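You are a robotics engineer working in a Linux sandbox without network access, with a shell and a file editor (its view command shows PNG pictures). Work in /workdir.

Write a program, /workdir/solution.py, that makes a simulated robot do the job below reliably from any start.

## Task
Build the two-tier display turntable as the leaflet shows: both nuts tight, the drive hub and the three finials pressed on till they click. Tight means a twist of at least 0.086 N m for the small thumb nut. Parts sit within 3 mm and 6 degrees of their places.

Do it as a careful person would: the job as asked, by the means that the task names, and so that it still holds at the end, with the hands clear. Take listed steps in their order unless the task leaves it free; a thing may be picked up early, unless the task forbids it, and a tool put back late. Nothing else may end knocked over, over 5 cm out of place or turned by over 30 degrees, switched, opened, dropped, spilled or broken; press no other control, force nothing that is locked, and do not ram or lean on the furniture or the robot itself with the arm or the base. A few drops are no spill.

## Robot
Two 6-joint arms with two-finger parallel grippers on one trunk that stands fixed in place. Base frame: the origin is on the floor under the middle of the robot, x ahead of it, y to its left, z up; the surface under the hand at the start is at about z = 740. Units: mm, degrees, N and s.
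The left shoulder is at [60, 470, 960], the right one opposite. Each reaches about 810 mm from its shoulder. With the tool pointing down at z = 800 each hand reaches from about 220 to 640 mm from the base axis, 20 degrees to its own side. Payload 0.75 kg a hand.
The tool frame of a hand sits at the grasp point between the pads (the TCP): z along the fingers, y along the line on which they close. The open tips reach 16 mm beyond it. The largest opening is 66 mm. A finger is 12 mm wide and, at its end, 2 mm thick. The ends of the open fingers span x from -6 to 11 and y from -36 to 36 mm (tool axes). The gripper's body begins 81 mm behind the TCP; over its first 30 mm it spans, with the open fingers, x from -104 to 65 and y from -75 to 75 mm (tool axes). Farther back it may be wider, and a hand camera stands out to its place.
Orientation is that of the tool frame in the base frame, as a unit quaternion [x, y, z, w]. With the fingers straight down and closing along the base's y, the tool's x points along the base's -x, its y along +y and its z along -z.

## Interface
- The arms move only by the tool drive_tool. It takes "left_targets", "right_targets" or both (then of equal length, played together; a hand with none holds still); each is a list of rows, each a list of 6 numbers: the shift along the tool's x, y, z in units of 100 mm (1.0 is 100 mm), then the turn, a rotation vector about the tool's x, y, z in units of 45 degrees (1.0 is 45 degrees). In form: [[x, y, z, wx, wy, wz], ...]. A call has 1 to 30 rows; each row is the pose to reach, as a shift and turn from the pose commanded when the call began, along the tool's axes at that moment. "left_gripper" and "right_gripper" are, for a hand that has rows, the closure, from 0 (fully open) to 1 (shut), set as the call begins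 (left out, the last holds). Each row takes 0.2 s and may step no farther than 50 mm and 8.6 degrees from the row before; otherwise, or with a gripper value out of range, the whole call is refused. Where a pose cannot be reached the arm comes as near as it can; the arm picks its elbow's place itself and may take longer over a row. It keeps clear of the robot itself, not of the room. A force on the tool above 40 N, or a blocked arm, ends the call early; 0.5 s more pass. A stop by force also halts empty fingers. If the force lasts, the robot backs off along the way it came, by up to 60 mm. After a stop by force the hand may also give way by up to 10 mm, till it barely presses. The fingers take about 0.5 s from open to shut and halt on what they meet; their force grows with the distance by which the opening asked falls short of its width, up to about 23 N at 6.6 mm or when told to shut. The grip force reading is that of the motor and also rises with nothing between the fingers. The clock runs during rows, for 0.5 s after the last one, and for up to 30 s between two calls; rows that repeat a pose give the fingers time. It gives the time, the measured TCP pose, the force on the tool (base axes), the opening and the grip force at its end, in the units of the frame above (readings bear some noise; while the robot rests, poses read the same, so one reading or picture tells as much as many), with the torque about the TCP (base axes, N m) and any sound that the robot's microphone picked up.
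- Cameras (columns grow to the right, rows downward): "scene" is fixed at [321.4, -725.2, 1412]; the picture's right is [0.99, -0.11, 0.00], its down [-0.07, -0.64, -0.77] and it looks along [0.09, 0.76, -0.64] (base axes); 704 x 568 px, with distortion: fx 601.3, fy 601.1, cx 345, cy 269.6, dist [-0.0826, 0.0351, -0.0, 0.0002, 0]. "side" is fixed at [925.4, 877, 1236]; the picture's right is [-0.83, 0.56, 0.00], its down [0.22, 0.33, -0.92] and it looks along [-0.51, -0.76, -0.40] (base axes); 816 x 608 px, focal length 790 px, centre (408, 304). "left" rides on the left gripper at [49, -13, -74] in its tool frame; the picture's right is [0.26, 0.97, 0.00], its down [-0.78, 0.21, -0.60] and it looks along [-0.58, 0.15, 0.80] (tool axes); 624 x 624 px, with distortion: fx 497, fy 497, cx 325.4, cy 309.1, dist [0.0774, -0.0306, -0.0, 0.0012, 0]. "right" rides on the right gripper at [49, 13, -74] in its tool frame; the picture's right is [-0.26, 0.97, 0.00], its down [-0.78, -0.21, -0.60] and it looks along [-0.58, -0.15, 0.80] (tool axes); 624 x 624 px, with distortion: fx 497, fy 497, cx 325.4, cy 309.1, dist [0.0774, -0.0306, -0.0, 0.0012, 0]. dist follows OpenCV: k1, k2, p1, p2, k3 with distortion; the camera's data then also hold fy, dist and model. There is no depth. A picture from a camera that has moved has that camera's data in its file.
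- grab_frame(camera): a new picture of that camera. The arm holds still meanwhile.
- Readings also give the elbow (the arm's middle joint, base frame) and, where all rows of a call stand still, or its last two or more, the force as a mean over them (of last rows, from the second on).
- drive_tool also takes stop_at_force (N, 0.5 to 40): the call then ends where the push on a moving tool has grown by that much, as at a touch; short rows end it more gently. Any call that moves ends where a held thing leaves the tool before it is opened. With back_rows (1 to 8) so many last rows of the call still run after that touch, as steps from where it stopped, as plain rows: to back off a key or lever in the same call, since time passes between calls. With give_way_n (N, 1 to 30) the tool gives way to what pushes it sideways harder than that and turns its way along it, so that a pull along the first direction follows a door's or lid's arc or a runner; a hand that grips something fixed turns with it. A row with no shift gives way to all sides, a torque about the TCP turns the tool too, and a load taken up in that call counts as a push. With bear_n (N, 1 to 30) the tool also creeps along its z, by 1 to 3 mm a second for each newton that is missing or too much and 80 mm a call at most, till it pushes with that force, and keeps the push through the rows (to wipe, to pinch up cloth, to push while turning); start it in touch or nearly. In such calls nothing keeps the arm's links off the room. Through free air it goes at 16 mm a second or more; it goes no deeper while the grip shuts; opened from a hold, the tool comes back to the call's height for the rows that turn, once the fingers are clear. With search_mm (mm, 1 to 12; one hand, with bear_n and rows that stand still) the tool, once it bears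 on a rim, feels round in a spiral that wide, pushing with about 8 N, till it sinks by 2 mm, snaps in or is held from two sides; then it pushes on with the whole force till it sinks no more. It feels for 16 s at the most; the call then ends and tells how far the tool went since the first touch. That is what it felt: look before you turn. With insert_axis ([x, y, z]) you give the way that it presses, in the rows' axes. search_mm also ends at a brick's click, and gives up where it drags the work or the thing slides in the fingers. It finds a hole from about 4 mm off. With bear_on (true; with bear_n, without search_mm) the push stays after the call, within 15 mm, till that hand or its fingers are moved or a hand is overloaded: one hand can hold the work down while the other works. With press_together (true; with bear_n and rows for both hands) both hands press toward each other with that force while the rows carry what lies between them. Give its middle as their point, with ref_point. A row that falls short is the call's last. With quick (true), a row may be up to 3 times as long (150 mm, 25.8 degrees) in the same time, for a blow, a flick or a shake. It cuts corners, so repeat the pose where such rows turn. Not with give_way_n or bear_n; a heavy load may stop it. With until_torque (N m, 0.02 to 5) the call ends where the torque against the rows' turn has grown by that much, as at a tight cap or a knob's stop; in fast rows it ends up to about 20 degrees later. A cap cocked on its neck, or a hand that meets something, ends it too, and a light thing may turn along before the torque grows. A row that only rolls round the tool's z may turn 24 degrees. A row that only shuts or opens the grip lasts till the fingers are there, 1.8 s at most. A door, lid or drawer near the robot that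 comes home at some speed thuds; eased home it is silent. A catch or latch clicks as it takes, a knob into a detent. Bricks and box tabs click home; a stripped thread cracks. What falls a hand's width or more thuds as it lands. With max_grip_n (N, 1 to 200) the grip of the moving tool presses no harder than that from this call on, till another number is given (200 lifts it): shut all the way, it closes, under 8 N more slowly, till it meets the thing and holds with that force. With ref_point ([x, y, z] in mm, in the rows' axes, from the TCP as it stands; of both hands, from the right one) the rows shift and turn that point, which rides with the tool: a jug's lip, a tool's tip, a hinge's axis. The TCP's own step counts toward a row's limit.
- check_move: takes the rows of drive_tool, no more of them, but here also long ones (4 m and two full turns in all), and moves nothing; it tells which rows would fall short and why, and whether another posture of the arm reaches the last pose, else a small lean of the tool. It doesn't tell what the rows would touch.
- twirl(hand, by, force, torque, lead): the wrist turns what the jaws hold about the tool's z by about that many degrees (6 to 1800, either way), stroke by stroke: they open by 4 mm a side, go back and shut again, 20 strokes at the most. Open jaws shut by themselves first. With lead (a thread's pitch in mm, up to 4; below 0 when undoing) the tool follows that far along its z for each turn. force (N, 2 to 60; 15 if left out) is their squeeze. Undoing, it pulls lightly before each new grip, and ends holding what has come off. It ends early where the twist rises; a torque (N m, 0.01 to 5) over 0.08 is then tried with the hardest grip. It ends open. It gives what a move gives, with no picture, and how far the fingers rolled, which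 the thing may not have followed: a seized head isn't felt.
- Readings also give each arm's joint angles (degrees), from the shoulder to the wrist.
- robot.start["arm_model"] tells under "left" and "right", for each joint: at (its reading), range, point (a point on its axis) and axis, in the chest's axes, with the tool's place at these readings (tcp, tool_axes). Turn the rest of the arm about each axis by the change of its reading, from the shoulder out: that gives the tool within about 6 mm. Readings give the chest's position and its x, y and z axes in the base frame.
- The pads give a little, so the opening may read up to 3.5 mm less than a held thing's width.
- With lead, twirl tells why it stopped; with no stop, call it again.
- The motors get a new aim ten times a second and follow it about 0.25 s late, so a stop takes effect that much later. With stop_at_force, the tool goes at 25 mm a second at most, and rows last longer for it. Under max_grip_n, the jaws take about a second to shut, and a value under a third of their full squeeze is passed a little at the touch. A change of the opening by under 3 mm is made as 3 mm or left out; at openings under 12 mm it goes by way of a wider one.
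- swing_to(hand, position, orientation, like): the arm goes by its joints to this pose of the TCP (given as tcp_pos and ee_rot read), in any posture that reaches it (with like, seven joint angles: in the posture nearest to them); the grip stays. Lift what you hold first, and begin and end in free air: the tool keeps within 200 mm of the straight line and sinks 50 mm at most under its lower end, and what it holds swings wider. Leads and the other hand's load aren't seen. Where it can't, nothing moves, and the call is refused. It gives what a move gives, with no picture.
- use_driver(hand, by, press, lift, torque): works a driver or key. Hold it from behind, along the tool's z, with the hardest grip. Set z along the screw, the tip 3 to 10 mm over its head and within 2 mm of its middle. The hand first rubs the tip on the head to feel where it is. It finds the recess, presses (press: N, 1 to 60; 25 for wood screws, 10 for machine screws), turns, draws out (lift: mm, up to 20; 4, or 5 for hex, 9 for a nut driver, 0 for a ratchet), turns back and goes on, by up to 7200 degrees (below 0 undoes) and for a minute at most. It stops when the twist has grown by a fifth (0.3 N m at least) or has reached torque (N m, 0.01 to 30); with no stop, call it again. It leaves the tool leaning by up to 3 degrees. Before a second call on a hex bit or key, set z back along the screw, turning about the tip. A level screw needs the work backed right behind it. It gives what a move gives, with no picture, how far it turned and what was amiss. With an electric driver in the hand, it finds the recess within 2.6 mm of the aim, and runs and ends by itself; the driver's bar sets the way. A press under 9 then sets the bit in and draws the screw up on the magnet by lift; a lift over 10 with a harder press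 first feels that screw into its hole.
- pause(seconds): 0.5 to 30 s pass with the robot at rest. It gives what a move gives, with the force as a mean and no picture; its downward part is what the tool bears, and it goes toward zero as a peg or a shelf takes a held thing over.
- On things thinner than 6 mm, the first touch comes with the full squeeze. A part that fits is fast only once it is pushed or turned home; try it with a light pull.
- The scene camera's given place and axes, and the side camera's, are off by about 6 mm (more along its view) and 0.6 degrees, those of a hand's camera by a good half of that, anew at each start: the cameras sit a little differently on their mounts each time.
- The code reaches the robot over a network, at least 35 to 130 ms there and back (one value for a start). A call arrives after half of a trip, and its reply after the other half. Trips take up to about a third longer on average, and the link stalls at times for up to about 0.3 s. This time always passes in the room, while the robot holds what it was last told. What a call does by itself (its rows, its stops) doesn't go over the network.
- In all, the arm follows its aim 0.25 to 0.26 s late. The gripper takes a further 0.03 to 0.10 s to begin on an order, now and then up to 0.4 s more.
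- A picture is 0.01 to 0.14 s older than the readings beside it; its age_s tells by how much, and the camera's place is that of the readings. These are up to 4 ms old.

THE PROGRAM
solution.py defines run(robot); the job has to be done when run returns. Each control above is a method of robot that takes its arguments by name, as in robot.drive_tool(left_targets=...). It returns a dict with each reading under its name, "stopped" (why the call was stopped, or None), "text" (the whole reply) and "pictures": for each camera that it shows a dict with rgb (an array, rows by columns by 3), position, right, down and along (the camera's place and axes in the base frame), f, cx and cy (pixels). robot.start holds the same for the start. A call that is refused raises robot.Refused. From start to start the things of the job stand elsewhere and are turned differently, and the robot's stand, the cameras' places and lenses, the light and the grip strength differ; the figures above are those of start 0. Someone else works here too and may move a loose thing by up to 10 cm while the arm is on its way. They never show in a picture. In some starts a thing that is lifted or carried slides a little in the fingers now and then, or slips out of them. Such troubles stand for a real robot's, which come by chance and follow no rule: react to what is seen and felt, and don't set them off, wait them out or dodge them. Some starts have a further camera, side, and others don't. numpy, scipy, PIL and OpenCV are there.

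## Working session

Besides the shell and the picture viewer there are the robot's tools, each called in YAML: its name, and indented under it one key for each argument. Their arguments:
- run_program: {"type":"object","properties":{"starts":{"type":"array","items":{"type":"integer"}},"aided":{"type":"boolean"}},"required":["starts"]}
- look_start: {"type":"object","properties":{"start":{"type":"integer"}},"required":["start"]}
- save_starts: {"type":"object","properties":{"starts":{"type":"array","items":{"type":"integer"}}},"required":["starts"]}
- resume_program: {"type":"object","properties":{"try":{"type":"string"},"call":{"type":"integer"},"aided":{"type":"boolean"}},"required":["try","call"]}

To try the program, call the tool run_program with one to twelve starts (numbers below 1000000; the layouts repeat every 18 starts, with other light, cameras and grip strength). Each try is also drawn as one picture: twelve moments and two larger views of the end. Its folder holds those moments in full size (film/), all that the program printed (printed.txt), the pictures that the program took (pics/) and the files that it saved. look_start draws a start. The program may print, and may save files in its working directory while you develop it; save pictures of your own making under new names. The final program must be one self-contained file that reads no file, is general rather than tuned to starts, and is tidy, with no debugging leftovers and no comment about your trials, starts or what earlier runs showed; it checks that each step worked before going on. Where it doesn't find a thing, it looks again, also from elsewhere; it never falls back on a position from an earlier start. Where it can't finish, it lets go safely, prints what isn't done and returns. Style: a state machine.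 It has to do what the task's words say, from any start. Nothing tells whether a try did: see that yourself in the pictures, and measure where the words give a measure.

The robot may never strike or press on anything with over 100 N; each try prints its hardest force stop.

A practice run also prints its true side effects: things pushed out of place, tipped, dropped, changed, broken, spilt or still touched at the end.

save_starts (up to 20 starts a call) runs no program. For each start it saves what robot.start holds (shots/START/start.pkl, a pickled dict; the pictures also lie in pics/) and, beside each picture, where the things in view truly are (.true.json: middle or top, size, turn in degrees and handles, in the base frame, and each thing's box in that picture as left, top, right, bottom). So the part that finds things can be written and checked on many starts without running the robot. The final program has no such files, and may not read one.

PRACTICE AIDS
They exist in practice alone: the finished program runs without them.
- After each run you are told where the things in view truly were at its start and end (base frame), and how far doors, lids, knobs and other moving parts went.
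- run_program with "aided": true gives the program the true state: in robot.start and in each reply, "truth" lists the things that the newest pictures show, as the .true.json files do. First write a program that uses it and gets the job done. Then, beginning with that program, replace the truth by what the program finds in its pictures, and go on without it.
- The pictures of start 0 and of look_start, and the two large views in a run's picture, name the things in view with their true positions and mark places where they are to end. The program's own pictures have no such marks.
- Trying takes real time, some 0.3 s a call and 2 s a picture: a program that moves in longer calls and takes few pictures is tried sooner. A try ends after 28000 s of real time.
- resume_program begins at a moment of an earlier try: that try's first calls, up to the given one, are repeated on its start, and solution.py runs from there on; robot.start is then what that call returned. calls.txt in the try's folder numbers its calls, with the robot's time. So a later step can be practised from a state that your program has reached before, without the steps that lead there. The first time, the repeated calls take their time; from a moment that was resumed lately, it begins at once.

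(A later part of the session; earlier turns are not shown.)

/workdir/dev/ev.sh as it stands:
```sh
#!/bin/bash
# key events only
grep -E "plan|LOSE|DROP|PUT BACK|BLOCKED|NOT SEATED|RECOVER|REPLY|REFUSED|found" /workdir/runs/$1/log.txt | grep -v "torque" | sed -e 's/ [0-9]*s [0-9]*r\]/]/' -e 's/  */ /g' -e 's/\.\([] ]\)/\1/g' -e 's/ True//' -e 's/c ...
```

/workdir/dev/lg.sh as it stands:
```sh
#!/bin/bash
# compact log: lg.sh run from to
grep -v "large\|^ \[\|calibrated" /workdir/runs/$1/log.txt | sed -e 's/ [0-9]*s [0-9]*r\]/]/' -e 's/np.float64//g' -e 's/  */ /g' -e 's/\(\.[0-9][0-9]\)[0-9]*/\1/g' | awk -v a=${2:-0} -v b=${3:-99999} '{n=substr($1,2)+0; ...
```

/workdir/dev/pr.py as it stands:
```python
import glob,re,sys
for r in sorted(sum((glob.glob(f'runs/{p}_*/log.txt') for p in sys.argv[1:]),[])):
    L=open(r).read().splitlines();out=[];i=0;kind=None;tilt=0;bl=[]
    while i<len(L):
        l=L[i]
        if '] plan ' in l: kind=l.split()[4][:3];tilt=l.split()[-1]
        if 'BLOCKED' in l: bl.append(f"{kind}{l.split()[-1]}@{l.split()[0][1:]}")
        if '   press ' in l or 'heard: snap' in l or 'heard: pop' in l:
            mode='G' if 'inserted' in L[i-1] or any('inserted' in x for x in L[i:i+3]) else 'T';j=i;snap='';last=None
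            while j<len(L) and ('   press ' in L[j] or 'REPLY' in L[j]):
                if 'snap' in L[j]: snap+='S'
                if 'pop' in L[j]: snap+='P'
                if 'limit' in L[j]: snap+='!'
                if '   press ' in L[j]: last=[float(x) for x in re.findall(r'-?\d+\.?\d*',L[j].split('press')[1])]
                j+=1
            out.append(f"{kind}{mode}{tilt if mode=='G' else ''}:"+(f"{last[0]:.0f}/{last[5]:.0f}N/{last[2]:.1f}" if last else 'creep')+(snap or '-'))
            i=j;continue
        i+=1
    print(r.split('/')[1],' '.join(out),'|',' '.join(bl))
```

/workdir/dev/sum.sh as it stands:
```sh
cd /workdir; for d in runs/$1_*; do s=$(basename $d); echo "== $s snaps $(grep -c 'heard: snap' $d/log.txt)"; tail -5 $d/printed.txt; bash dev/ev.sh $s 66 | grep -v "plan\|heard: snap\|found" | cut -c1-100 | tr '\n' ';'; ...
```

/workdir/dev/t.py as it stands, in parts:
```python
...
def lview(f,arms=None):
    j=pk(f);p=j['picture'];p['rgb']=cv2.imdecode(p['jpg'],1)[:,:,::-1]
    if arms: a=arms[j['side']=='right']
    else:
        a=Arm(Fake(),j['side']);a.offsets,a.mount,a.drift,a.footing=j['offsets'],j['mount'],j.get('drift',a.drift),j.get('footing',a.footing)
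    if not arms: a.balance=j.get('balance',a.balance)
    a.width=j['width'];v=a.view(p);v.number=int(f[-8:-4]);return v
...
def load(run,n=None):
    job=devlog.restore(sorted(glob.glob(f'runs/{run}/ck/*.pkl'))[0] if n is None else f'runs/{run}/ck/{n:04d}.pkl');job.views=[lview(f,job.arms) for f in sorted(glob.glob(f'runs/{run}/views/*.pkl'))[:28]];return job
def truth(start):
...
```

run_program:
  starts: [54,55,56,57,58,59,60,61]

```text
start 54: the program ran to its end; ended at 1352 s after 901 calls; force stops 0; side effects: sp bracket0 is still touched; picture: runs/046_start54/film.png
truly, at the start (base frame, mm): green gear motor middle [626.0, -85.0, 767.0], turned -101.0 degrees; roller bracket middle [300.0, 208.0, 766.0], turned 138.0 degrees; orange roller middle [365.0, -65.0, 762.0], turned -179.0 degrees; roller bracket middle [361.0, 23.0, 766.0], turned 29.0 degrees; orange roller middle [365.0, -123.0, 762.0], turned -179.0 degrees; roller bracket middle [311.0, 502.0, 766.0], turned 119.0 degrees; orange roller middle [365.0, -181.0, 762.0], turned -179.0 degrees; roller bracket middle [342.0, 236.0, 766.0], turned 29.0 degrees; orange roller middle [365.0, -239.0, 762.0], turned -179.0 degrees; black platter middle [523.0, 445.0, 766.0], turned -32.0 degrees; pillar middle [505.0, -60.0, 788.0], turned -90.0 degrees; pillar middle [505.0, -110.0, 788.0], turned -90.0 degrees; pillar middle [505.0, -160.0, 788.0], turned -90.0 degrees; white upper tier middle [595.0, -220.0, 771.0], turned -90.0 degrees; small thumb nut middle [287.0, 130.0, 755.0], turned 142.0 degrees; small thumb nut middle [587.0, -358.0, 747.0], turned 173.0 degrees
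truly, at the end (base frame, mm): green gear motor middle [488.0, 65.0, 779.0], turned -90.0 degrees; roller bracket middle [325.0, 450.0, 1002.0], turned -179.0 degrees; orange roller middle [364.0, -65.0, 762.0], turned 91.0 degrees; roller bracket middle [536.0, 42.0, 778.0], turned -45.0 degrees; orange roller middle [364.0, -123.0, 762.0], turned 91.0 degrees; roller bracket middle [440.0, 42.0, 778.0], turned 45.0 degrees; orange roller middle [364.0, -181.0, 762.0], turned 54.0 degrees; roller bracket middle [536.0, 139.0, 778.0], turned 46.0 degrees; orange roller middle [364.0, -239.0, 762.0], turned 55.0 degrees; black platter middle [523.0, 445.0, 766.0], turned -32.0 degrees; pillar middle [504.0, -59.0, 788.0], turned -90.0 degrees; pillar middle [504.0, -109.0, 788.0], turned -90.0 degrees; pillar middle [504.0, -159.0, 788.0], turned -90.0 degrees; white upper tier middle [595.0, -220.0, 771.0], turned -90.0 degrees; small thumb nut middle [517.0, 76.0, 787.0], turned -78.0 degrees; small thumb nut middle [460.0, 76.0, 787.0], turned -6.0 degrees
Not done: 1 of 4 bracket parts are not in place and fast.
Not done: 4 of 4 roller parts are not in place and fast.
Not done: 1 of 1 platter parts are not in place and fast.
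Not done: 3 of 3 pillar parts are not in place and fast.
Not done: 1 of 1 tier parts are not in place and fast.
Not done: 3 of 3 finial parts are not in place and fast.

start 55: the program ran to its end; ended at 1494 s after 1113 calls; force stops 0; side effects: none; picture: runs/046_start55/film.png
truly, at the start (base frame, mm): green gear motor middle [310.0, 14.0, 767.0], turned 179.0 degrees; roller bracket middle [357.0, 77.0, 766.0], turned 162.0 degrees; orange roller middle [365.0, -65.0, 762.0], turned 6.0 degrees; roller bracket middle [295.0, 329.0, 766.0], turned -164.0 degrees; orange roller middle [365.0, -123.0, 762.0], turned 6.0 degrees; roller bracket middle [296.0, 425.0, 766.0], turned -82.0 degrees; orange roller middle [365.0, -181.0, 762.0], turned 6.0 degrees; roller bracket middle [344.0, 252.0, 766.0], turned -143.0 degrees; orange roller middle [365.0, -239.0, 762.0], turned 6.0 degrees; black platter middle [517.0, 432.0, 767.0], turned -13.0 degrees; pillar middle [505.0, -60.0, 788.0], turned -90.0 degrees; pillar middle [505.0, -110.0, 788.0], turned -90.0 degrees; pillar middle [505.0, -160.0, 788.0], turned -90.0 degrees; white upper tier middle [595.0, -220.0, 771.0], turned -90.0 degrees; small thumb nut middle [436.0, -326.0, 755.0], turned -45.0 degrees; small thumb nut middle [543.0, -317.0, 755.0], turned -23.0 degrees
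truly, at the end (base frame, mm): green gear motor middle [490.0, 64.0, 779.0], turned -90.0 degrees; roller bracket middle [538.0, 42.0, 778.0], turned 135.0 degrees; orange roller middle [443.0, 138.0, 791.0], turned 46.0 degrees; roller bracket middle [442.0, 139.0, 778.0], turned 135.0 degrees; orange roller middle [539.0, 42.0, 791.0], turned 48.0 degrees; roller bracket middle [442.0, 42.0, 778.0], turned -135.0 degrees; orange roller middle [539.0, 138.0, 791.0], turned -45.0 degrees; roller bracket middle [538.0, 137.0, 778.0], turned -135.0 degrees; orange roller middle [443.0, 43.0, 791.0], turned 136.0 degrees; black platter middle [490.0, 91.0, 813.0], turned -119.0 degrees; pillar middle [489.0, 143.0, 848.0], turned -73.0 degrees; pillar middle [445.0, 64.0, 848.0], turned -61.0 degrees; pillar middle [535.0, 65.0, 848.0], turned -166.0 degrees; white upper tier middle [490.0, 91.0, 883.0], turned 1.0 degrees; small thumb nut middle [461.0, 76.0, 787.0], turned -144.0 degrees; small thumb nut middle [519.0, 76.0, 787.0], turned -104.0 degrees
Done: all parts are in place, both nuts withstood 0.092 N m, and 4 parts clicked.

start 56: the program ran to its end; ended at 1491 s after 1149 calls; force stops 0; side effects: none; picture: runs/046_start56/film.png
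truly, at the start (base frame, mm): green gear motor middle [540.0, -36.0, 767.0], turned -90.0 degrees; roller bracket middle [242.0, 32.0, 766.0], turned 30.0 degrees; orange roller middle [315.0, -15.0, 762.0], turned 174.0 degrees; roller bracket middle [340.0, 509.0, 766.0], turned -2.0 degrees; orange roller middle [315.0, -73.0, 762.0], turned 174.0 degrees; roller bracket middle [271.0, 388.0, 766.0], turned -174.0 degrees; orange roller middle [315.0, -131.0, 762.0], turned 174.0 degrees; roller bracket middle [307.0, 288.0, 766.0], turned 88.0 degrees; orange roller middle [315.0, -189.0, 762.0], turned 174.0 degrees; black platter middle [534.0, 397.0, 771.0], turned 158.0 degrees; pillar middle [455.0, -10.0, 788.0], turned -90.0 degrees; pillar middle [455.0, -60.0, 788.0], turned -90.0 degrees; pillar middle [455.0, -110.0, 788.0], turned -90.0 degrees; white upper tier middle [545.0, -170.0, 771.0], turned -90.0 degrees; small thumb nut middle [376.0, 11.0, 755.0], turned 146.0 degrees; small thumb nut middle [391.0, -22.0, 755.0], turned 8.0 degrees
truly, at the end (base frame, mm): green gear motor middle [440.0, 115.0, 779.0], turned -90.0 degrees; roller bracket middle [393.0, 189.0, 778.0], turned -45.0 degrees; orange roller middle [489.0, 188.0, 791.0], turned 135.0 degrees; roller bracket middle [489.0, 188.0, 778.0], turned -136.0 degrees; orange roller middle [489.0, 91.0, 791.0], turned 50.0 degrees; roller bracket middle [488.0, 92.0, 778.0], turned 134.0 degrees; orange roller middle [392.0, 189.0, 791.0], turned 45.0 degrees; roller bracket middle [391.0, 93.0, 778.0], turned 44.0 degrees; orange roller middle [392.0, 93.0, 791.0], turned -46.0 degrees; black platter middle [440.0, 140.0, 813.0], turned 120.0 degrees; pillar middle [440.0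, 192.0, 848.0], turned -77.0 degrees; pillar middle [485.0, 114.0, 848.0], turned -75.0 degrees; pillar middle [395.0, 114.0, 848.0], turned -81.0 degrees; white upper tier middle [440.0, 140.0, 883.0], turned 0.0 degrees; small thumb nut middle [469.0, 126.0, 787.0], turned 155.0 degrees; small thumb nut middle [411.0, 126.0, 787.0], turned -41.0 degrees
Done: all parts are in place, both nuts withstood 0.092 N m, and 4 parts clicked.

start 57: the program ran to its end; ended at 1703 s after 1263 calls; force stops 0; side effects: none; picture: runs/046_start57/film.png
truly, at the start (base frame, mm): green gear motor middle [644.0, 144.0, 767.0], turned 69.0 degrees; roller bracket middle [316.0, 148.0, 766.0], turned -68.0 degrees; orange roller middle [365.0, -15.0, 762.0], turned -178.0 degrees; roller bracket middle [297.0, 478.0, 766.0], turned 58.0 degrees; orange roller middle [365.0, -73.0, 762.0], turned -178.0 degrees; roller bracket middle [410.0, 597.0, 749.0], turned 5.0 degrees; orange roller middle [365.0, -131.0, 762.0], turned -178.0 degrees; roller bracket middle [395.0, 306.0, 766.0], turned 173.0 degrees; orange roller middle [365.0, -189.0, 762.0], turned -178.0 degrees; black platter middle [564.0, 464.0, 768.0], turned 142.0 degrees; pillar middle [505.0, -10.0, 788.0], turned -90.0 degrees; pillar middle [505.0, -60.0, 788.0], turned -90.0 degrees; pillar middle [505.0, -110.0, 788.0], turned -90.0 degrees; white upper tier middle [595.0, -170.0, 771.0], turned -90.0 degrees; small thumb nut middle [463.0, -31.0, 755.0], turned -156.0 degrees; small thumb nut middle [360.0, 151.0, 755.0], turned 19.0 degrees
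truly, at the end (base frame, mm): green gear motor middle [491.0, 115.0, 779.0], turned -90.0 degrees; roller bracket middle [538.0, 92.0, 778.0], turned -45.0 degrees; orange roller middle [443.0, 188.0, 791.0], turned -137.0 degrees; roller bracket middle [442.0, 92.0, 778.0], turned 46.0 degrees; orange roller middle [538.0, 91.0, 791.0], turned -138.0 degrees; roller bracket middle [442.0, 188.0, 778.0], turned -45.0 degrees; orange roller middle [539.0, 188.0, 791.0], turned -46.0 degrees; roller bracket middle [538.0, 188.0, 778.0], turned -135.0 degrees; orange roller middle [442.0, 93.0, 791.0], turned -45.0 degrees; black platter middle [490.0, 140.0, 813.0], turned 121.0 degrees; pillar middle [490.0, 192.0, 848.0], turned -73.0 degrees; pillar middle [536.0, 115.0, 848.0], turned -88.0 degrees; pillar middle [446.0, 113.0, 848.0], turned -92.0 degrees; white upper tier middle [490.0, 140.0, 883.0], turned 1.0 degrees; small thumb nut middle [519.0, 126.0, 787.0], turned -111.0 degrees; small thumb nut middle [461.0, 126.0, 787.0], turned 28.0 degrees
Done: all parts are in place, both nuts withstood 0.092 N m, and 4 parts clicked.

start 58: the program ran to its end; ended at 1472 s after 1140 calls; force stops 0; side effects: none; picture: runs/046_start58/film.png
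truly, at the start (base frame, mm): green gear motor middle [540.0, 64.0, 767.0], turned -90.0 degrees; roller bracket middle [584.0, 257.0, 766.0], turned -67.0 degrees; orange roller middle [315.0, 85.0, 762.0], turned 177.0 degrees; roller bracket middle [410.0, 432.0, 766.0], turned -56.0 degrees; orange roller middle [315.0, 27.0, 762.0], turned 177.0 degrees; roller bracket middle [277.0, 342.0, 766.0], turned 90.0 degrees; orange roller middle [315.0, -31.0, 762.0], turned 177.0 degrees; roller bracket middle [327.0, 648.0, 766.0], turned -173.0 degrees; orange roller middle [315.0, -89.0, 762.0], turned 177.0 degrees; black platter middle [471.0, 609.0, 766.0], turned 10.0 degrees; pillar middle [455.0, 90.0, 788.0], turned -90.0 degrees; pillar middle [455.0, 40.0, 788.0], turned -90.0 degrees; pillar middle [455.0, -10.0, 788.0], turned -90.0 degrees; white upper tier middle [545.0, -70.0, 771.0], turned -90.0 degrees; small thumb nut middle [408.0, 88.0, 755.0], turned -23.0 degrees; small thumb nut middle [356.0, -70.0, 755.0], turned 6.0 degrees
truly, at the end (base frame, mm): green gear motor middle [440.0, 215.0, 779.0], turned -90.0 degrees; roller bracket middle [488.0, 288.0, 778.0], turned -135.0 degrees; orange roller middle [392.0, 192.0, 791.0], turned -43.0 degrees; roller bracket middle [392.0, 192.0, 778.0], turned -135.0 degrees; orange roller middle [392.0, 288.0, 791.0], turned -136.0 degrees; roller bracket middle [392.0, 288.0, 778.0], turned 135.0 degrees; orange roller middle [489.0, 288.0, 791.0], turned -39.0 degrees; roller bracket middle [488.0, 192.0, 778.0], turned 135.0 degrees; orange roller middle [489.0, 191.0, 791.0], turned -136.0 degrees; black platter middle [441.0, 240.0, 813.0], turned 0.0 degrees; pillar middle [396.0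, 214.0, 848.0], turned -78.0 degrees; pillar middle [441.0, 292.0, 848.0], turned -82.0 degrees; pillar middle [486.0, 214.0, 848.0], turned -63.0 degrees; white upper tier middle [441.0, 240.0, 883.0], turned 0.0 degrees; small thumb nut middle [469.0, 226.0, 787.0], turned -30.0 degrees; small thumb nut middle [411.0, 226.0, 787.0], turned 24.0 degrees
Done: all parts are in place, both nuts withstood 0.092 N m, and 4 parts clicked.

start 59: the program ran to its end; ended at 1703 s after 1359 calls; force stops 0; side effects: none; picture: runs/046_start59/film.png
truly, at the start (base frame, mm): green gear motor middle [658.0, 217.0, 767.0], turned -109.0 degrees; roller bracket middle [362.0, 123.0, 766.0], turned -180.0 degrees; orange roller middle [365.0, 35.0, 762.0], turned -176.0 degrees; roller bracket middle [361.0, 581.0, 766.0], turned 108.0 degrees; orange roller middle [365.0, -23.0, 762.0], turned -176.0 degrees; roller bracket middle [442.0, 311.0, 766.0], turned -23.0 degrees; orange roller middle [365.0, -81.0, 762.0], turned -176.0 degrees; roller bracket middle [326.0, 432.0, 766.0], turned 150.0 degrees; orange roller middle [365.0, -139.0, 762.0], turned -176.0 degrees; black platter middle [562.0, 517.0, 768.0], turned 34.0 degrees; pillar middle [505.0, 40.0, 788.0], turned -90.0 degrees; pillar middle [505.0, -10.0, 788.0], turned -90.0 degrees; pillar middle [505.0, -60.0, 788.0], turned -90.0 degrees; white upper tier middle [595.0, -120.0, 771.0], turned -90.0 degrees; small thumb nut middle [343.0, 184.0, 755.0], turned 15.0 degrees; small thumb nut middle [358.0, -176.0, 755.0], turned 52.0 degrees
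truly, at the end (base frame, mm): green gear motor middle [490.0, 166.0, 779.0], turned -90.0 degrees; roller bracket middle [442.0, 239.0, 778.0], turned 135.0 degrees; orange roller middle [538.0, 239.0, 791.0], turned -44.0 degrees; roller bracket middle [442.0, 143.0, 778.0], turned 45.0 degrees; orange roller middle [441.0, 143.0, 791.0], turned -43.0 degrees; roller bracket middle [538.0, 239.0, 778.0], turned -135.0 degrees; orange roller middle [539.0, 142.0, 791.0], turned -135.0 degrees; roller bracket middle [538.0, 143.0, 778.0], turned 135.0 degrees; orange roller middle [442.0, 239.0, 791.0], turned 45.0 degrees; black platter middle [491.0, 190.0, 813.0], turned 0.0 degrees; pillar middle [537.0, 164.0, 848.0], turned -76.0 degrees; pillar middle [492.0, 242.0, 848.0], turned -73.0 degrees; pillar middle [446.0, 165.0, 848.0], turned 137.0 degrees; white upper tier middle [492.0, 190.0, 883.0], turned 0.0 degrees; small thumb nut middle [461.0, 177.0, 787.0], turned 8.0 degrees; small thumb nut middle [519.0, 177.0, 787.0], turned 65.0 degrees
Done: all parts are in place, both nuts withstood 0.092 N m, and 4 parts clicked.

start 60: the program ran to its end; ended at 1596 s after 1235 calls; force stops 0; side effects: none; picture: runs/046_start60/film.png
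truly, at the start (base frame, mm): green gear motor middle [590.0, -36.0, 767.0], turned -90.0 degrees; roller bracket middle [420.0, 281.0, 766.0], turned 178.0 degrees; orange roller middle [365.0, -15.0, 762.0], turned 133.0 degrees; roller bracket middle [321.0, 337.0, 766.0], turned 74.0 degrees; orange roller middle [365.0, -73.0, 762.0], turned 133.0 degrees; roller bracket middle [336.0, 260.0, 766.0], turned -61.0 degrees; orange roller middle [365.0, -131.0, 762.0], turned 133.0 degrees; roller bracket middle [308.0, 476.0, 766.0], turned 116.0 degrees; orange roller middle [365.0, -189.0, 762.0], turned 133.0 degrees; black platter middle [503.0, 403.0, 771.0], turned 95.0 degrees; pillar middle [505.0, -10.0, 788.0], turned -90.0 degrees; pillar middle [505.0, -60.0, 788.0], turned -90.0 degrees; pillar middle [505.0, -110.0, 788.0], turned -90.0 degrees; white upper tier middle [595.0, -170.0, 771.0], turned -90.0 degrees; small thumb nut middle [466.0, -117.0, 755.0], turned -65.0 degrees; small thumb nut middle [285.0, -49.0, 755.0], turned 65.0 degrees
truly, at the end (base frame, mm): green gear motor middle [490.0, 115.0, 779.0], turned -90.0 degrees; roller bracket middle [538.0, 92.0, 778.0], turned 135.0 degrees; orange roller middle [538.0, 188.0, 791.0], turned -45.0 degrees; roller bracket middle [538.0, 188.0, 778.0], turned 45.0 degrees; orange roller middle [442.0, 188.0, 791.0], turned -135.0 degrees; roller bracket middle [442.0, 188.0, 778.0], turned -45.0 degrees; orange roller middle [538.0, 91.0, 791.0], turned 46.0 degrees; roller bracket middle [442.0, 92.0, 778.0], turned 45.0 degrees; orange roller middle [442.0, 93.0, 791.0], turned -45.0 degrees; black platter middle [491.0, 139.0, 813.0], turned 120.0 degrees; pillar middle [490.0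, 191.0, 848.0], turned -72.0 degrees; pillar middle [536.0, 113.0, 848.0], turned -85.0 degrees; pillar middle [446.0, 113.0, 848.0], turned -136.0 degrees; white upper tier middle [491.0, 139.0, 883.0], turned 0.0 degrees; small thumb nut middle [461.0, 126.0, 787.0], turned -21.0 degrees; small thumb nut middle [519.0, 126.0, 787.0], turned 105.0 degrees
Done: all parts are in place, both nuts withstood 0.092 N m, and 4 parts clicked.

start 61: the program ran to its end; ended at 1546 s after 1271 calls; force stops 0; side effects: none; picture: runs/046_start61/film.png
truly, at the start (base frame, mm): green gear motor middle [639.0, 219.0, 767.0], turned -77.0 degrees; roller bracket middle [313.0, 508.0, 766.0], turned -49.0 degrees; orange roller middle [365.0, 35.0, 762.0], turned -173.0 degrees; roller bracket middle [455.0, 351.0, 766.0], turned 131.0 degrees; orange roller middle [365.0, -23.0, 762.0], turned -173.0 degrees; roller bracket middle [296.0, 290.0, 766.0], turned 72.0 degrees; orange roller middle [365.0, -81.0, 762.0], turned -173.0 degrees; roller bracket middle [578.0, 333.0, 766.0], turned -92.0 degrees; orange roller middle [365.0, -139.0, 762.0], turned -173.0 degrees; black platter middle [551.0, 515.0, 768.0], turned -157.0 degrees; pillar middle [505.0, 40.0, 788.0], turned -90.0 degrees; pillar middle [505.0, -10.0, 788.0], turned -90.0 degrees; pillar middle [505.0, -60.0, 788.0], turned -90.0 degrees; white upper tier middle [595.0, -120.0, 771.0], turned -90.0 degrees; small thumb nut middle [310.0, 15.0, 755.0], turned -73.0 degrees; small thumb nut middle [434.0, 39.0, 755.0], turned 31.0 degrees
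truly, at the end (base frame, mm): green gear motor middle [491.0, 165.0, 779.0], turned -90.0 degrees; roller bracket middle [443.0, 238.0, 778.0], turned -45.0 degrees; orange roller middle [442.0, 142.0, 791.0], turned -45.0 degrees; roller bracket middle [539.0, 142.0, 778.0], turned 135.0 degrees; orange roller middle [539.0, 238.0, 791.0], turned -45.0 degrees; roller bracket middle [539.0, 238.0, 778.0], turned 45.0 degrees; orange roller middle [443.0, 238.0, 791.0], turned -139.0 degrees; roller bracket middle [442.0, 142.0, 778.0], turned -135.0 degrees; orange roller middle [539.0, 141.0, 791.0], turned 49.0 degrees; black platter middle [491.0, 191.0, 813.0], turned 120.0 degrees; pillar middle [446.0, 165.0, 848.0], turned -76.0 degrees; pillar middle [490.0, 243.0, 848.0], turned -75.0 degrees; pillar middle [536.0, 165.0, 848.0], turned -89.0 degrees; white upper tier middle [491.0, 191.0, 883.0], turned 1.0 degrees; small thumb nut middle [519.0, 176.0, 787.0], turned -20.0 degrees; small thumb nut middle [461.0, 176.0, 787.0], turned 24.0 degrees
Done: all parts are in place, both nuts withstood 0.092 N m, and 4 parts clicked.
```

```bash
cd /workdir; export OMP_NUM_THREADS=1; bash dev/sum.sh 046 | cut -c1-260; bash dev/ev.sh 046_start54 | cut -c1-200 | tail -50
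```

```text
== 046_start54 snaps 1
Not done: 4 of 4 roller parts are not in place and fast.
Not done: 1 of 1 platter parts are not in place and fast.
Not done: 3 of 3 pillar parts are not in place and fast.
Not done: 1 of 1 tier parts are not in place and fast.
Not done: 3 of 3 finial parts are not in place and fast.
[709] NOT SEATED False;[709] LOSE bracket [437 133 775];
== 046_start55 snaps 4
Done: all parts are in place, both nuts withstood 0.092 N m, and 4 parts clicked.
[102] LOSE nut [ 437 -330 753];
== 046_start56 snaps 4
Done: all parts are in place, both nuts withstood 0.092 N m, and 4 parts clicked.

== 046_start57 snaps 4
Done: all parts are in place, both nuts withstood 0.092 N m, and 4 parts clicked.
[730] BLOCKED 2.8;
== 046_start58 snaps 4
Done: all parts are in place, both nuts withstood 0.092 N m, and 4 parts clicked.
[283] BLOCKED 12.0;
== 046_start59 snaps 4
Done: all parts are in place, both nuts withstood 0.092 N m, and 4 parts clicked.
[281] REPLY drive_tool stopped in row 7 (left hand): the held thing left the tool; the commanded pos;[281] RECOVER;
== 046_start60 snaps 4
Done: all parts are in place, both nuts withstood 0.092 N m, and 4 parts clicked.
[618] LOSE bracket [312 482 768];
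== 046_start61 snaps 4
Done: all parts are in place, both nuts withstood 0.092 N m, and 4 parts clicked.
[146] BLOCKED 11.5;[165] BLOCKED 10.2;[182] BLOCKED 10.7;[205] BLOCKED 10.5;[209] PUT BACK 4.5;
046_start54 hubG5:20/21N/0.9- hubT:20/22N/0.9S | 
046_start55 hubG5:20/23N/0.3S finG45:20/20N/0.7S finG30:20/22N/0.7S finT:creepS | 
046_start56 hubG15:16/21N/0.5S finG5:13/20N/0.4- finT:16/16N/1.8S finG5:20/21N/0.7- finT:13/21N/0.4S finG40:10/12N/0.2S | 
046_start57 hubG0:20/22N/0.3- hubT:20/22N/0.4S finG40:16/20N/0.3S finG5:13/21N/0.8- finT:16/17N/0.7S finG10:16/20N/0.6- finT:16/25N/0.3S | rol2.8@730
046_start58 hubG5:20/19N/0.4S finG5:20/26N/0.7- finT:30/39N/1.4S finG35:16/17N/0.7S finG25:16/18N/0.2S | nut12.0@283
046_start59 hubG5:16/20N/0.2S finG5:20/28N/0.7- finT:13/19N/0.8S finT:creepS finT:creepS | 
046_start60 hubG0:13/16N/0.8S finG30:16/17N/0.5S finG40:20/22N/0.2- finT:30/35N/1.0- finT:20/28N/1.1S finG5:16/20N/1.0- finT:20/21N/1.2S | 
046_start61 hubG5:24/23N/0.3- hubT:20/19N/0.2S finG5:6/5N/0.5S finG4:20/26N/1.0- finT:16/20N/0.9S finG5:20/26N/1.0- finT:13/14N/1.1S | nut11.5@146 nut10.2@165 nut10.7@182 nut10.5@205
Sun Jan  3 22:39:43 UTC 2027
[64] found platter [525 440 763] [-4 2 57]
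[64] found motor [620 -92 764] [ -0 0 -12]
[64] found bracket [313 499 765] [ -0 -0 119]
[64] found bracket [297 204 763] [ -0 0 138]
[64] found bracket [340 232 763] [-0 -0 28]
[64] found bracket [356 19 763] [-0 0 28]
[64] found hub [306 20 753] [-0 0 73]
[64] found roller [ 357 -185 760] [-69 70 69]
[64] found roller [ 358 -127 760] [-69 70 69]
[64] found roller [359 -69 760] [-69 70 69]
[64] found roller [ 357 -243 759] [-69 70 69]
[64] found finial [360 58 757] [ 0 -0 -1]
[64] found nut VAGUE [284 127 752] [ 1 2 -6]
[64] found nut VAGUE [ 577 -365 745] [ 77 63 -75]
[64] found finial [ 421 -315 756] [-0 -0 -0]
[64] found finial VAGUE [ 315 -332 756] [ 2 0 -4]
[64] found pillar [499 -66 785] [ 0 -0 2]
[64] found pillar [ 498 -166 785] [ 0 -0 2]
[64] found pillar [ 498 -116 785] [ 0 -0 1]
[71] found nut [284 127 754] [-0 -0 3]
[80] found nut [ 577 -364 745] [ 75 65 -76]
[86] found finial [ 315 -333 756] [-0 0 3]
[86] plan motor [620 -92 764] right to [416 -59 747] False 6.2 25.6 tilt 30
[113] plan motor [421 -69 765] left to [429 251 747] False 1.6 11.6 tilt 20
[140] plan motor [426 239 765] left to [486 70 759] 0.2 1.0 tilt 5
[180] plan nut [284 127 754] left to [515 70 778] 0.2 1.3 tilt 10
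[362] plan nut [ 577 -364 745] right to [456 72 778] 5.9 6.4 tilt 45
[500] plan hub [306 20 753] left to [485 85 784] 0.6 0.6 tilt 5
[556] REPLY swing_to None ['heard: snap']
[562] plan bracket [356 19 763] left to [532 36 758] 2.2 1.9 tilt 20
[601] plan bracket [313 499 765] left to [436 38 758] 0.0 0.6 tilt 0
[639] plan bracket [340 232 763] left to [534 132 759] 0.1 0.2 tilt 5
[673] plan bracket [297 204 763] left to [437 134 759] 0.1 0.1 tilt 5
[709] NOT SEATED False
[709] LOSE bracket [437 133 775]
```

View /workdir/runs/046_start54/film.png

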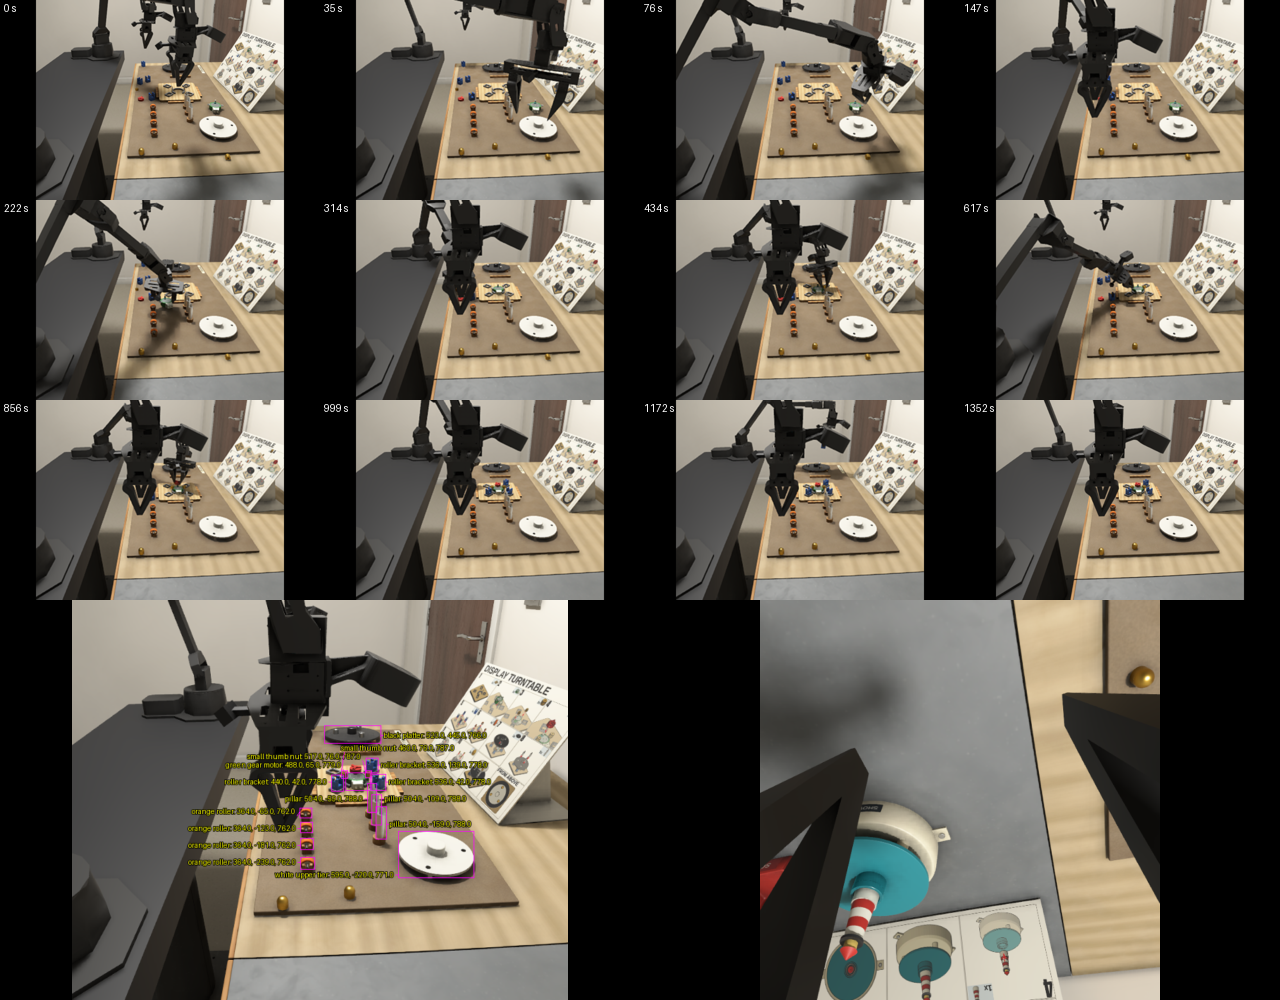

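```bash
cd /workdir; export OMP_NUM_THREADS=1; bash dev/lg.sh 046_start54 672 712 | cut -c1-200; sed -n '/^ *69[0-9]\|^ *70[0-5]/p' runs/046_start54/calls.txt | cut -c1-220; cat > dev/x2.py <<'E'
from t import *
run,a,b=sys.argv[1],int(sys.argv[2]),int(sys.argv[3])
ims=[]
for f in sorted(glob.glob(f'runs/{run}/views/*.pkl')):
    if a<=int(f[-8:-4])<=b:
        v=lview(f)
        im=np.ascontiguousarray(v.rgb[:,:,::-1]).astype(np.uint8).copy()
        cv2.putText(im,f'{v.number} w{v.width}',(5,25),0,1,(0,255,255),2)
        ims.append(cv2.resize(im,(400,400),interpolation=cv2.INTER_AREA))
ims+=[np.zeros_like(ims[0])]*(-len(ims)%4)
cv2.imwrite('/tmp/a.png',np.vstack([np.hstack(ims[i:i+4]) for i in range(0,len(ims),4)]))
E
python dev/x2.py 046_start54 674 709; cat src/f_arm.py
```

```text
[673] anchor base 0.68 437 [ 0.01 -0.26 0.6 0.29 0.18 0.36]
[673] gauge bracket 0.69 238 [ 0.16 0.17 -0.36] [-0.44 0.11 -0.15]
[673] plan bracket [297. 204. 763.] left to [437. 134. 759.] True costs 0.1 0.1 tilt 5
[675] relocate bracket 0.67 270 [ 0.38 -0.87 0.22 -0.13 -0.02 -0.2 ]
 step 32.0 [31.25 0.58]; step 24 [23.59 0.72];
[679] relocate bracket 0.64 288 [-0.09 0.36 0.12 0.16 0.08 -0.04]
 creep 0.0 [14.88 0.43]; creep 0 [6.63 0.38]; creep 0 [-0.24 0.16];
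[682] grip at [-0.24 0.16]
[683] gripped 16.9 18
[688] held 0.76 [-0.35 -0.21 -0.15 -0.07 -0.05 0.05]
[688] anchor base 0.68 749 [ 0.22 -0.15 0.55 0.23 0.17 -0.18]
 step 19.0 [19.15 0.37]; step 13.0 [13.97 1.25];
[691] held 0.76 [ 0.06 -0.03 -0.05 0.16 0.13 -0.01]
[691] anchor base 0.66 694 [ 0.24 -0.07 0.59 0.17 0.13 0. ]
 step 10.0 [9.97 0.24]; creep 0.0 [7.42 0.22]; creep 0 [4.53 0.57]; creep 0 [1.58 1.08]; creep 0 [0.01 0.73];
[696] inserted [-0.79 0.73]
[702] anchor base 0.67 937 [-0.15 -0.7 0.71 0.29 0.14 0.23]
[702] gauge bracket 0.08 196 [-0.03 0.05 4.14] [-0.36 0.38 -2.02]
[704] anchor base 0.65 1691 [ 0. -0.04 -0.05 0.03 0.05 0. ]
[704] gauge bracket 0.0 251 [ 0.05 -0.03 1.5 ] [ 0.02 -0.29 0.21]
[706] anchor base 0.71 690 [-0.16 0.42 0.29 0.05 -0.08 0.1 ]
[706] gauge bracket 0.0 245 [-0.11 0.01 -0.96] [-0.25 -0.37 -0.67]
[709] anchor base 0.56 589 [ 0.05 -0.01 -0.03 -0.09 -0.01 0.04]
[709] gauge bracket 0.0 244 [-0.16 0.1 -0.96] [ 0.87 -0.1 0.13]
[709] NOT SEATED False
[709] LOSE bracket [437. 133. 775.]
[711] anchor base 0.59 2167 [-0.24 -0.29 -0.01 -0.09 0.08 -0.05]
[711] gauge hub 0.63 291 [0.18 0.25 0.16] [0.28 0.09 1.6 ]
[711] gauge bracket 0.6 255 [ 0.07 0.05 -0.36] [ 0.38 0.45 -0.04]
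[711] gauge bracket 0.74 233 [ 0. 0.03 -0.07] [-0.33 -0.27 0.47]
[711] gauge bracket 0.47 245 [ 0.12 -0.26 -0.37] [ 0.16 -0.07 -0.17]
690 1009.5 s swing_to
691 1009.6 s grab_frame
692 1010.6 s swing_to
693 1011.4 s swing_to
694 1012.2 s swing_to
695 1013.0 s swing_to
696 1013.7 s swing_to
697 1014.5 s swing_to
698 1016.2 s drive_tool
699 1017.0 s swing_to
700 1017.8 s swing_to
701 1018.7 s swing_to
702 1018.7 s grab_frame
703 1020.7 s drive_tool
704 1020.8 s grab_frame
705 1025.2 s drive_tool
from e_chain import *  # dev

# ---------------------------------------------------------------------------
# Driving one arm. Each joint trails its aim by a sag and by a slack from friction.
# ---------------------------------------------------------------------------

FULL_OPENING, SNAPS = 66.0, ('snap', 'click')
JOINT_STIFFNESS = np.array([180.0, 250.0, 420.0, 60.0, 230.0, 25.0])
DEAD_BAND = np.array([0.02, 0.03, 0.04, 0.04, 0.04, 0.1])
LEARNING = np.array([0.6, 0.4, 0.35, 0.35, 0.35, 0.3])


class Stopped(Exception):
    """The robot ended a move early."""


class Arm(Chain):
    """An arm with its calibration. Poses are true ones, joint angles are as the robot reads them."""

    def __init__(self, robot, side):
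        super().__init__(side)
        self.robot, self.side = robot, side
        along, right = unit([-0.577, -0.1525 * self.sign, 0.8025]), unit([-0.1525 * self.sign, 0.577, 0])
        self.listed_mount = shift(48.7, 13 * self.sign, -73.3)
        self.listed_mount[:3, :3] = np.c_[right, np.cross(along, right), along]
        self.finger_mount = self.mount = self.listed_mount
        self.offsets, self.drift, self.footing = np.zeros(6), np.zeros(3), np.eye(4)
        self.bias, self.way = np.zeros((2, 6)), np.zeros(6)
        self.payload, self.heard, self.clicks, self.balance = 0.0, set(), 0, np.ones(3)
        self.note(robot.start)
        self.aim = self.q

    @property
    def pose(self):
        return self.tool(self.q)

    def excess(self, q):
        """How far the true joint angles lie from the read ones: fixed offsets, and a drift of the tool."""
        q = np.clip(q, JOINT_LOW - 3, JOINT_HIGH + 3)
        return self.offsets + 100 * (self.inverse(shift(*self.drift / 100) @ self.forward(q)) - q)

    def tool(self, q):
        return self.footing @ self.forward(q + self.excess(q))

    def joints(self, poses):
        q = true = self.inverse(inv(self.footing) @ poses)
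        for _ in range(8 if true.ndim == 1 else 3):
            q = true - self.excess(q)
        return q

    def room(self, poses):
        """How many degrees the joints stay inside their limits at these poses."""
        q = self.joints(poses)
        return np.minimum(q - JOINT_LOW, JOINT_HIGH - q).min(-1)

    def note(self, reply):
        """Takes the readings from a reply, merging the rounded joint angles with the rounded pose."""
        q = np.delete(np.array(reply[self.side + '_joint angles'], float), 2)
        model = self.forward(q)
        rotation = Rotation.from_quat(reply[self.side + '_ee_rot']) * Rotation.from_matrix(model[:3, :3].T)
        miss = np.r_[reply[self.side + '_tcp_pos'] - model[:3, 3], rotation.as_rotvec(degrees=True), np.zeros(6)]
        weights = 1 / np.repeat([0.15, 0.08, 0.05, 0.05], 3)
        rows = np.r_[self.jacobian(q), np.eye(6)] * weights[:, None]
        self.q = q + np.linalg.lstsq(rows, miss * weights, rcond=None)[0]
        self.width = float(reply[self.side + '_grip_width'])
        self.reply = reply
        for line in reply['text'].lower().splitlines():
            if line.startswith('heard'):
                sounds = line.replace(',', ' ').split()
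                self.heard.update(sounds)
                self.clicks += sum(sound in SNAPS for sound in sounds) - sounds.count('pop')

    def has_heard(self, *sounds):
        """Whether one of these sounds came since this was last asked."""
        found = self.heard.intersection(sounds)
        self.heard -= found
        return bool(found)

    def view(self, picture):
        view = View(picture)
        view.q = self.inverse(view.given @ inv(self.listed_mount))
        view.arm, view.width = self, self.width
        return self.register(view)

    def register(self, view):
        """Places one of this arm's views by the present calibration."""
        view.tool = self.tool(view.q)
        view.pose = view.tool @ self.mount
        view.blockers = [(finger_shape(round(view.width)), view.tool)]
        view.balance, view.bare = tuple(self.balance), None
        return view

    def look(self):
        picture = self.robot.grab_frame(camera=self.side)['pictures'][self.side]
        view = self.view(picture)
        keep(view, picture)  # dev
        return view

    def lag(self, q, way):
        """By how much the joints stand beyond their aims after moving that way (0: midway in their slack)."""
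        weight = self.load(q)[1]
        sag = np.array([0, 0.21 * weight, 0.25, 0, 0.15, 0]) + self.deflection(q, -9.81 * self.payload * UP)
        slack = np.array([0.16, 0.5 + 0.087 * abs(weight), 0.3, 0.15, 0.3, 0.17])
        return sag + self.bias.mean(0) - way * (slack + (self.bias[0] - self.bias[1]) / 2)

    def deflection(self, q, force):
        """How far the joints give under a force on the finger tips."""
        jacobian = self.jacobian(q).T
        motion = jacobian[:, :3] + np.radians(np.cross(jacobian[:, 3:], self.forward(q)[:3, :3] @ TIP))
        return np.degrees(np.degrees(motion @ force) / 1000 / JOINT_STIFFNESS)

    def take(self, reply, aim):
        self.note(reply)
        self.aim = aim
        trace(self)  # dev
        if reply['stopped']:
            self.aim = self.q
            raise Stopped(reply['stopped'])

    def send(self, aims, opening=None, **options):
        """Drives through joint aims, one a row. The tool strays from them by a millimetre or two."""
        rows = []
        for aim in np.minimum(aims, JOINT_STOPS):
            last = rows[-1] if rows else self.aim
            step = to_twist(inv(self.forward(last)) @ self.forward(aim))
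            count = int(max(norm(step[:3]) / 47, norm(step[3:]) / 8.2, abs(aim[5] - last[5]) / 8.2)) + 1
            rows += list(np.linspace(last, aim, count + 1)[1:])
        if opening is not None:
            options[self.side + '_gripper'] = float(np.clip(1 - opening / FULL_OPENING, 0, 1))
        for first in range(0, len(rows), 30):
            origin, part = inv(self.forward(self.aim)), rows[first:first + 30]
            targets = [(to_twist(origin @ self.forward(aim)) / np.repeat([100, 45], 3)).tolist() for aim in part]
            self.take(self.robot.drive_tool(**{self.side + '_targets': targets}, **options), part[-1])

    def set_aim(self, aim):
        """Gives the joints a nearby aim, which they then have exactly."""
        aim = np.minimum(aim, JOINT_STOPS)
        pose = self.forward(aim)
        try:
            self.take(self.robot.swing_to(hand=self.side, position=pose[:3, 3].tolist(),
                                          orientation=Rotation.from_matrix(pose[:3, :3]).as_quat().tolist(),
                                          like=np.insert(aim, 2, 0).tolist()), aim)
        except self.robot.Refused:
            self.send([aim])

    def reach(self, pose):
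        """Joint angles for a pose. Where the arm is too short, the tool leans so that its tip still gets there."""
        tip = apply(pose, TIP)
        lean = shift(*tip) @ to_pose(np.r_[0, 0, 0, 0.25 * unit(np.cross(self.shoulder - tip, pose[:3, 2]))])
        for _ in range(40):
            q = self.joints(pose)
            if q[2] > JOINT_LOW[2] - 1:
                break
            pose = lean @ shift(*-tip) @ pose
        return np.clip(q, JOINT_LOW - 1, JOINT_HIGH + 1)

    def step(self, pose, free=True, push=0.0):
        """A short and exact move, with a downward push. In free air it also shows how the joints lag."""
        q = self.reach(pose)
        way = np.sign(q - self.q) * (np.abs(q - self.q) > DEAD_BAND)
        if way[1] * self.way[1] < 0 and not push:
            self.set_aim(self.q - self.lag(self.q, 0.7 * way))
        self.set_aim(q - self.lag(q, np.where(way != 0, way, 0.5 * self.way)) + self.deflection(q, -push * UP))
        self.way = np.where(way != 0, way, self.way)
        if free:
            miss = np.clip(self.q - q, -0.6, 0.6) * (way != 0)
            self.bias += LEARNING * miss * np.where([way < 0, way > 0], 1, 0.3)

    def follow(self, path, opening=None):
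        """Drives through joint angles, one a row, taking up the slack."""
        aims, last = [], self.q
        for q in path:
            way = np.sign(q - last) * (np.abs(q - last) > DEAD_BAND / np.sqrt(len(path)))
            aims.append(q - self.lag(q, way))
            self.way, last = np.where(way != 0, way, self.way), q
        self.send(aims + aims[-1:] * 2, opening)

    def sweep(self, corners, opening=None, speed=1.0):
        """Goes through joint angles at an even pace, starting and ending gently."""
        corners = np.array([self.q, *corners])
        dense = np.concatenate([np.linspace(a, b, 8, False) for a, b in zip(corners, corners[1:])] + [corners[-1:]])
        poses = [self.forward(q) for q in dense]
        steps = [to_twist(inv(a) @ b) for a, b in zip(poses, poses[1:])]
        gone = np.cumsum([0] + [max(norm(s[:3]) / 42, norm(s[3:]) / 7.5, 1e-6) for s in steps])
        k = np.arange(int(gone[-1] / speed) + 3)
        pace = np.cumsum(np.minimum(1, np.minimum(0.5 * (k + 1), 0.12 * 2.5**k[::-1].clip(0, 9))))
        marks = pace / pace[-1] * gone[-1]
        self.follow(np.array([np.interp(marks, gone, column) for column in dense.T]).T, opening)

    def shift_by(self, offset):
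        """Moves the tool in a straight line, with care over the first stretch."""
        start = self.pose
        for share in (0.3, 1.0):
            self.step(shift(*(share * offset)) @ start, share == 1)

    def error(self, target, point, along):
        """How far a point of the tool has yet to go along a line, and by how much it is beside it."""
        offset = apply(target, point) - apply(self.pose, point)
        return float(offset @ along), norm(offset - along * (offset @ along))

    def approach(self, target, point, along, stops, tolerance):
        """Steps along the line to a target, halting so far from it, and then onto that line if it is beside it."""
        for ahead in stops:
            self.step(shift(*(-ahead * along)) @ target)
            log('   step', round(ahead, 1), np.round(self.error(target, point, along), 2))  # dev
        for _ in range(4):
            ahead, beside = self.error(target, point, along)
            if beside < tolerance:
                break
            self.step(shift(*(-max(ahead, stops[-1]) * along)) @ target)
            log('   again', np.round(self.error(target, point, along), 2))  # dev

    def settle(self, target, point, tolerance):
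        """Steps until a point of the tool is at its target."""
        for _ in range(5):
            if norm(apply(target, point) - apply(self.pose, point)) < tolerance:
                break
            self.step(target)

    def creep(self, target, point, along, stride, force=0.0):
        """Goes along a line in short steps, pushing up to that hard where it is held up; tells what is left."""
        push = 0.0
        for _ in range(16):
            ahead = self.error(target, point, along)[0]
            if ahead < 0.7 or push > force:
                break
            length = min(stride, ahead)
            self.step(shift(*((length - ahead) * along)) @ target, False, -push * along[2])
            moved = ahead - self.error(target, point, along)[0]
            log('   creep', push, np.round(self.error(target, point, along), 2))  # dev
            push = push + 2.5 if moved < 0.3 * length else max(push - 2.5, 0)
        return self.error(target, point, along)[0]

    def press(self, target, point, way, most):
        """Pushes a point of the tool at a target, harder and harder, up to a force; tells whether something snaps."""
        steering = np.zeros(3)
        for push in np.arange(6, 1.4 * most, 3.5):
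            offset, felt = apply(target, point) - apply(self.pose, point), self.reply[self.side + '_contact_force']
            strained = push > 10 and (felt[2] > most or norm(felt) > 34 or norm(offset) > 7)
            if strained or self.heard.intersection(SNAPS):
                break
            steering[:2] += 0.2 * offset[:2]
            q = self.reach(shift(z=-offset[2] - 0.5) @ target)
            give = self.deflection(q, push * way + steering)
            self.way = np.clip(2 * give, -1, 1)
            self.set_aim(q - self.lag(q, self.way) + give)
            log('   press', push, np.round(self.error(target, point, -UP), 1), np.round(self.reply[self.side + '_contact_force']), (apply(self.pose, point) - apply(target, point))[:2].round(1), way[:2])  # dev
        return self.has_heard(*SNAPS)

    def roll(self, angle):
        """Turns the last joint alone to an angle, counted clockwise about the tool's z."""
        self.set_aim(np.r_[(self.q - self.lag(self.q, 0))[:5], angle * self.sign])

    def twist(self, angle, torque):
        """Turns the last joint by an angle; tells whether the torque against it reached that much on the way."""
        rows = [[0, 0, 0, 0, 0, a / 45] for a in np.linspace(0, angle, min(30, abs(angle) // 4) + 1)[1:]]
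        self.relax()
        try:
            self.take(self.robot.drive_tool(**{self.side + '_targets': rows}, until_torque=torque),
                      self.aim + [0, 0, 0, 0, 0, angle * self.sign])
        except Stopped as stop:
            if 'torque' not in str(stop):
                raise
            self.relax()
            return True
        return False

    def jaws(self, opening):
        self.send([self.aim] * 4, opening)

    def relax(self):
        """Takes the push off without moving."""
        self.set_aim(self.q - self.lag(self.q, 0))
```

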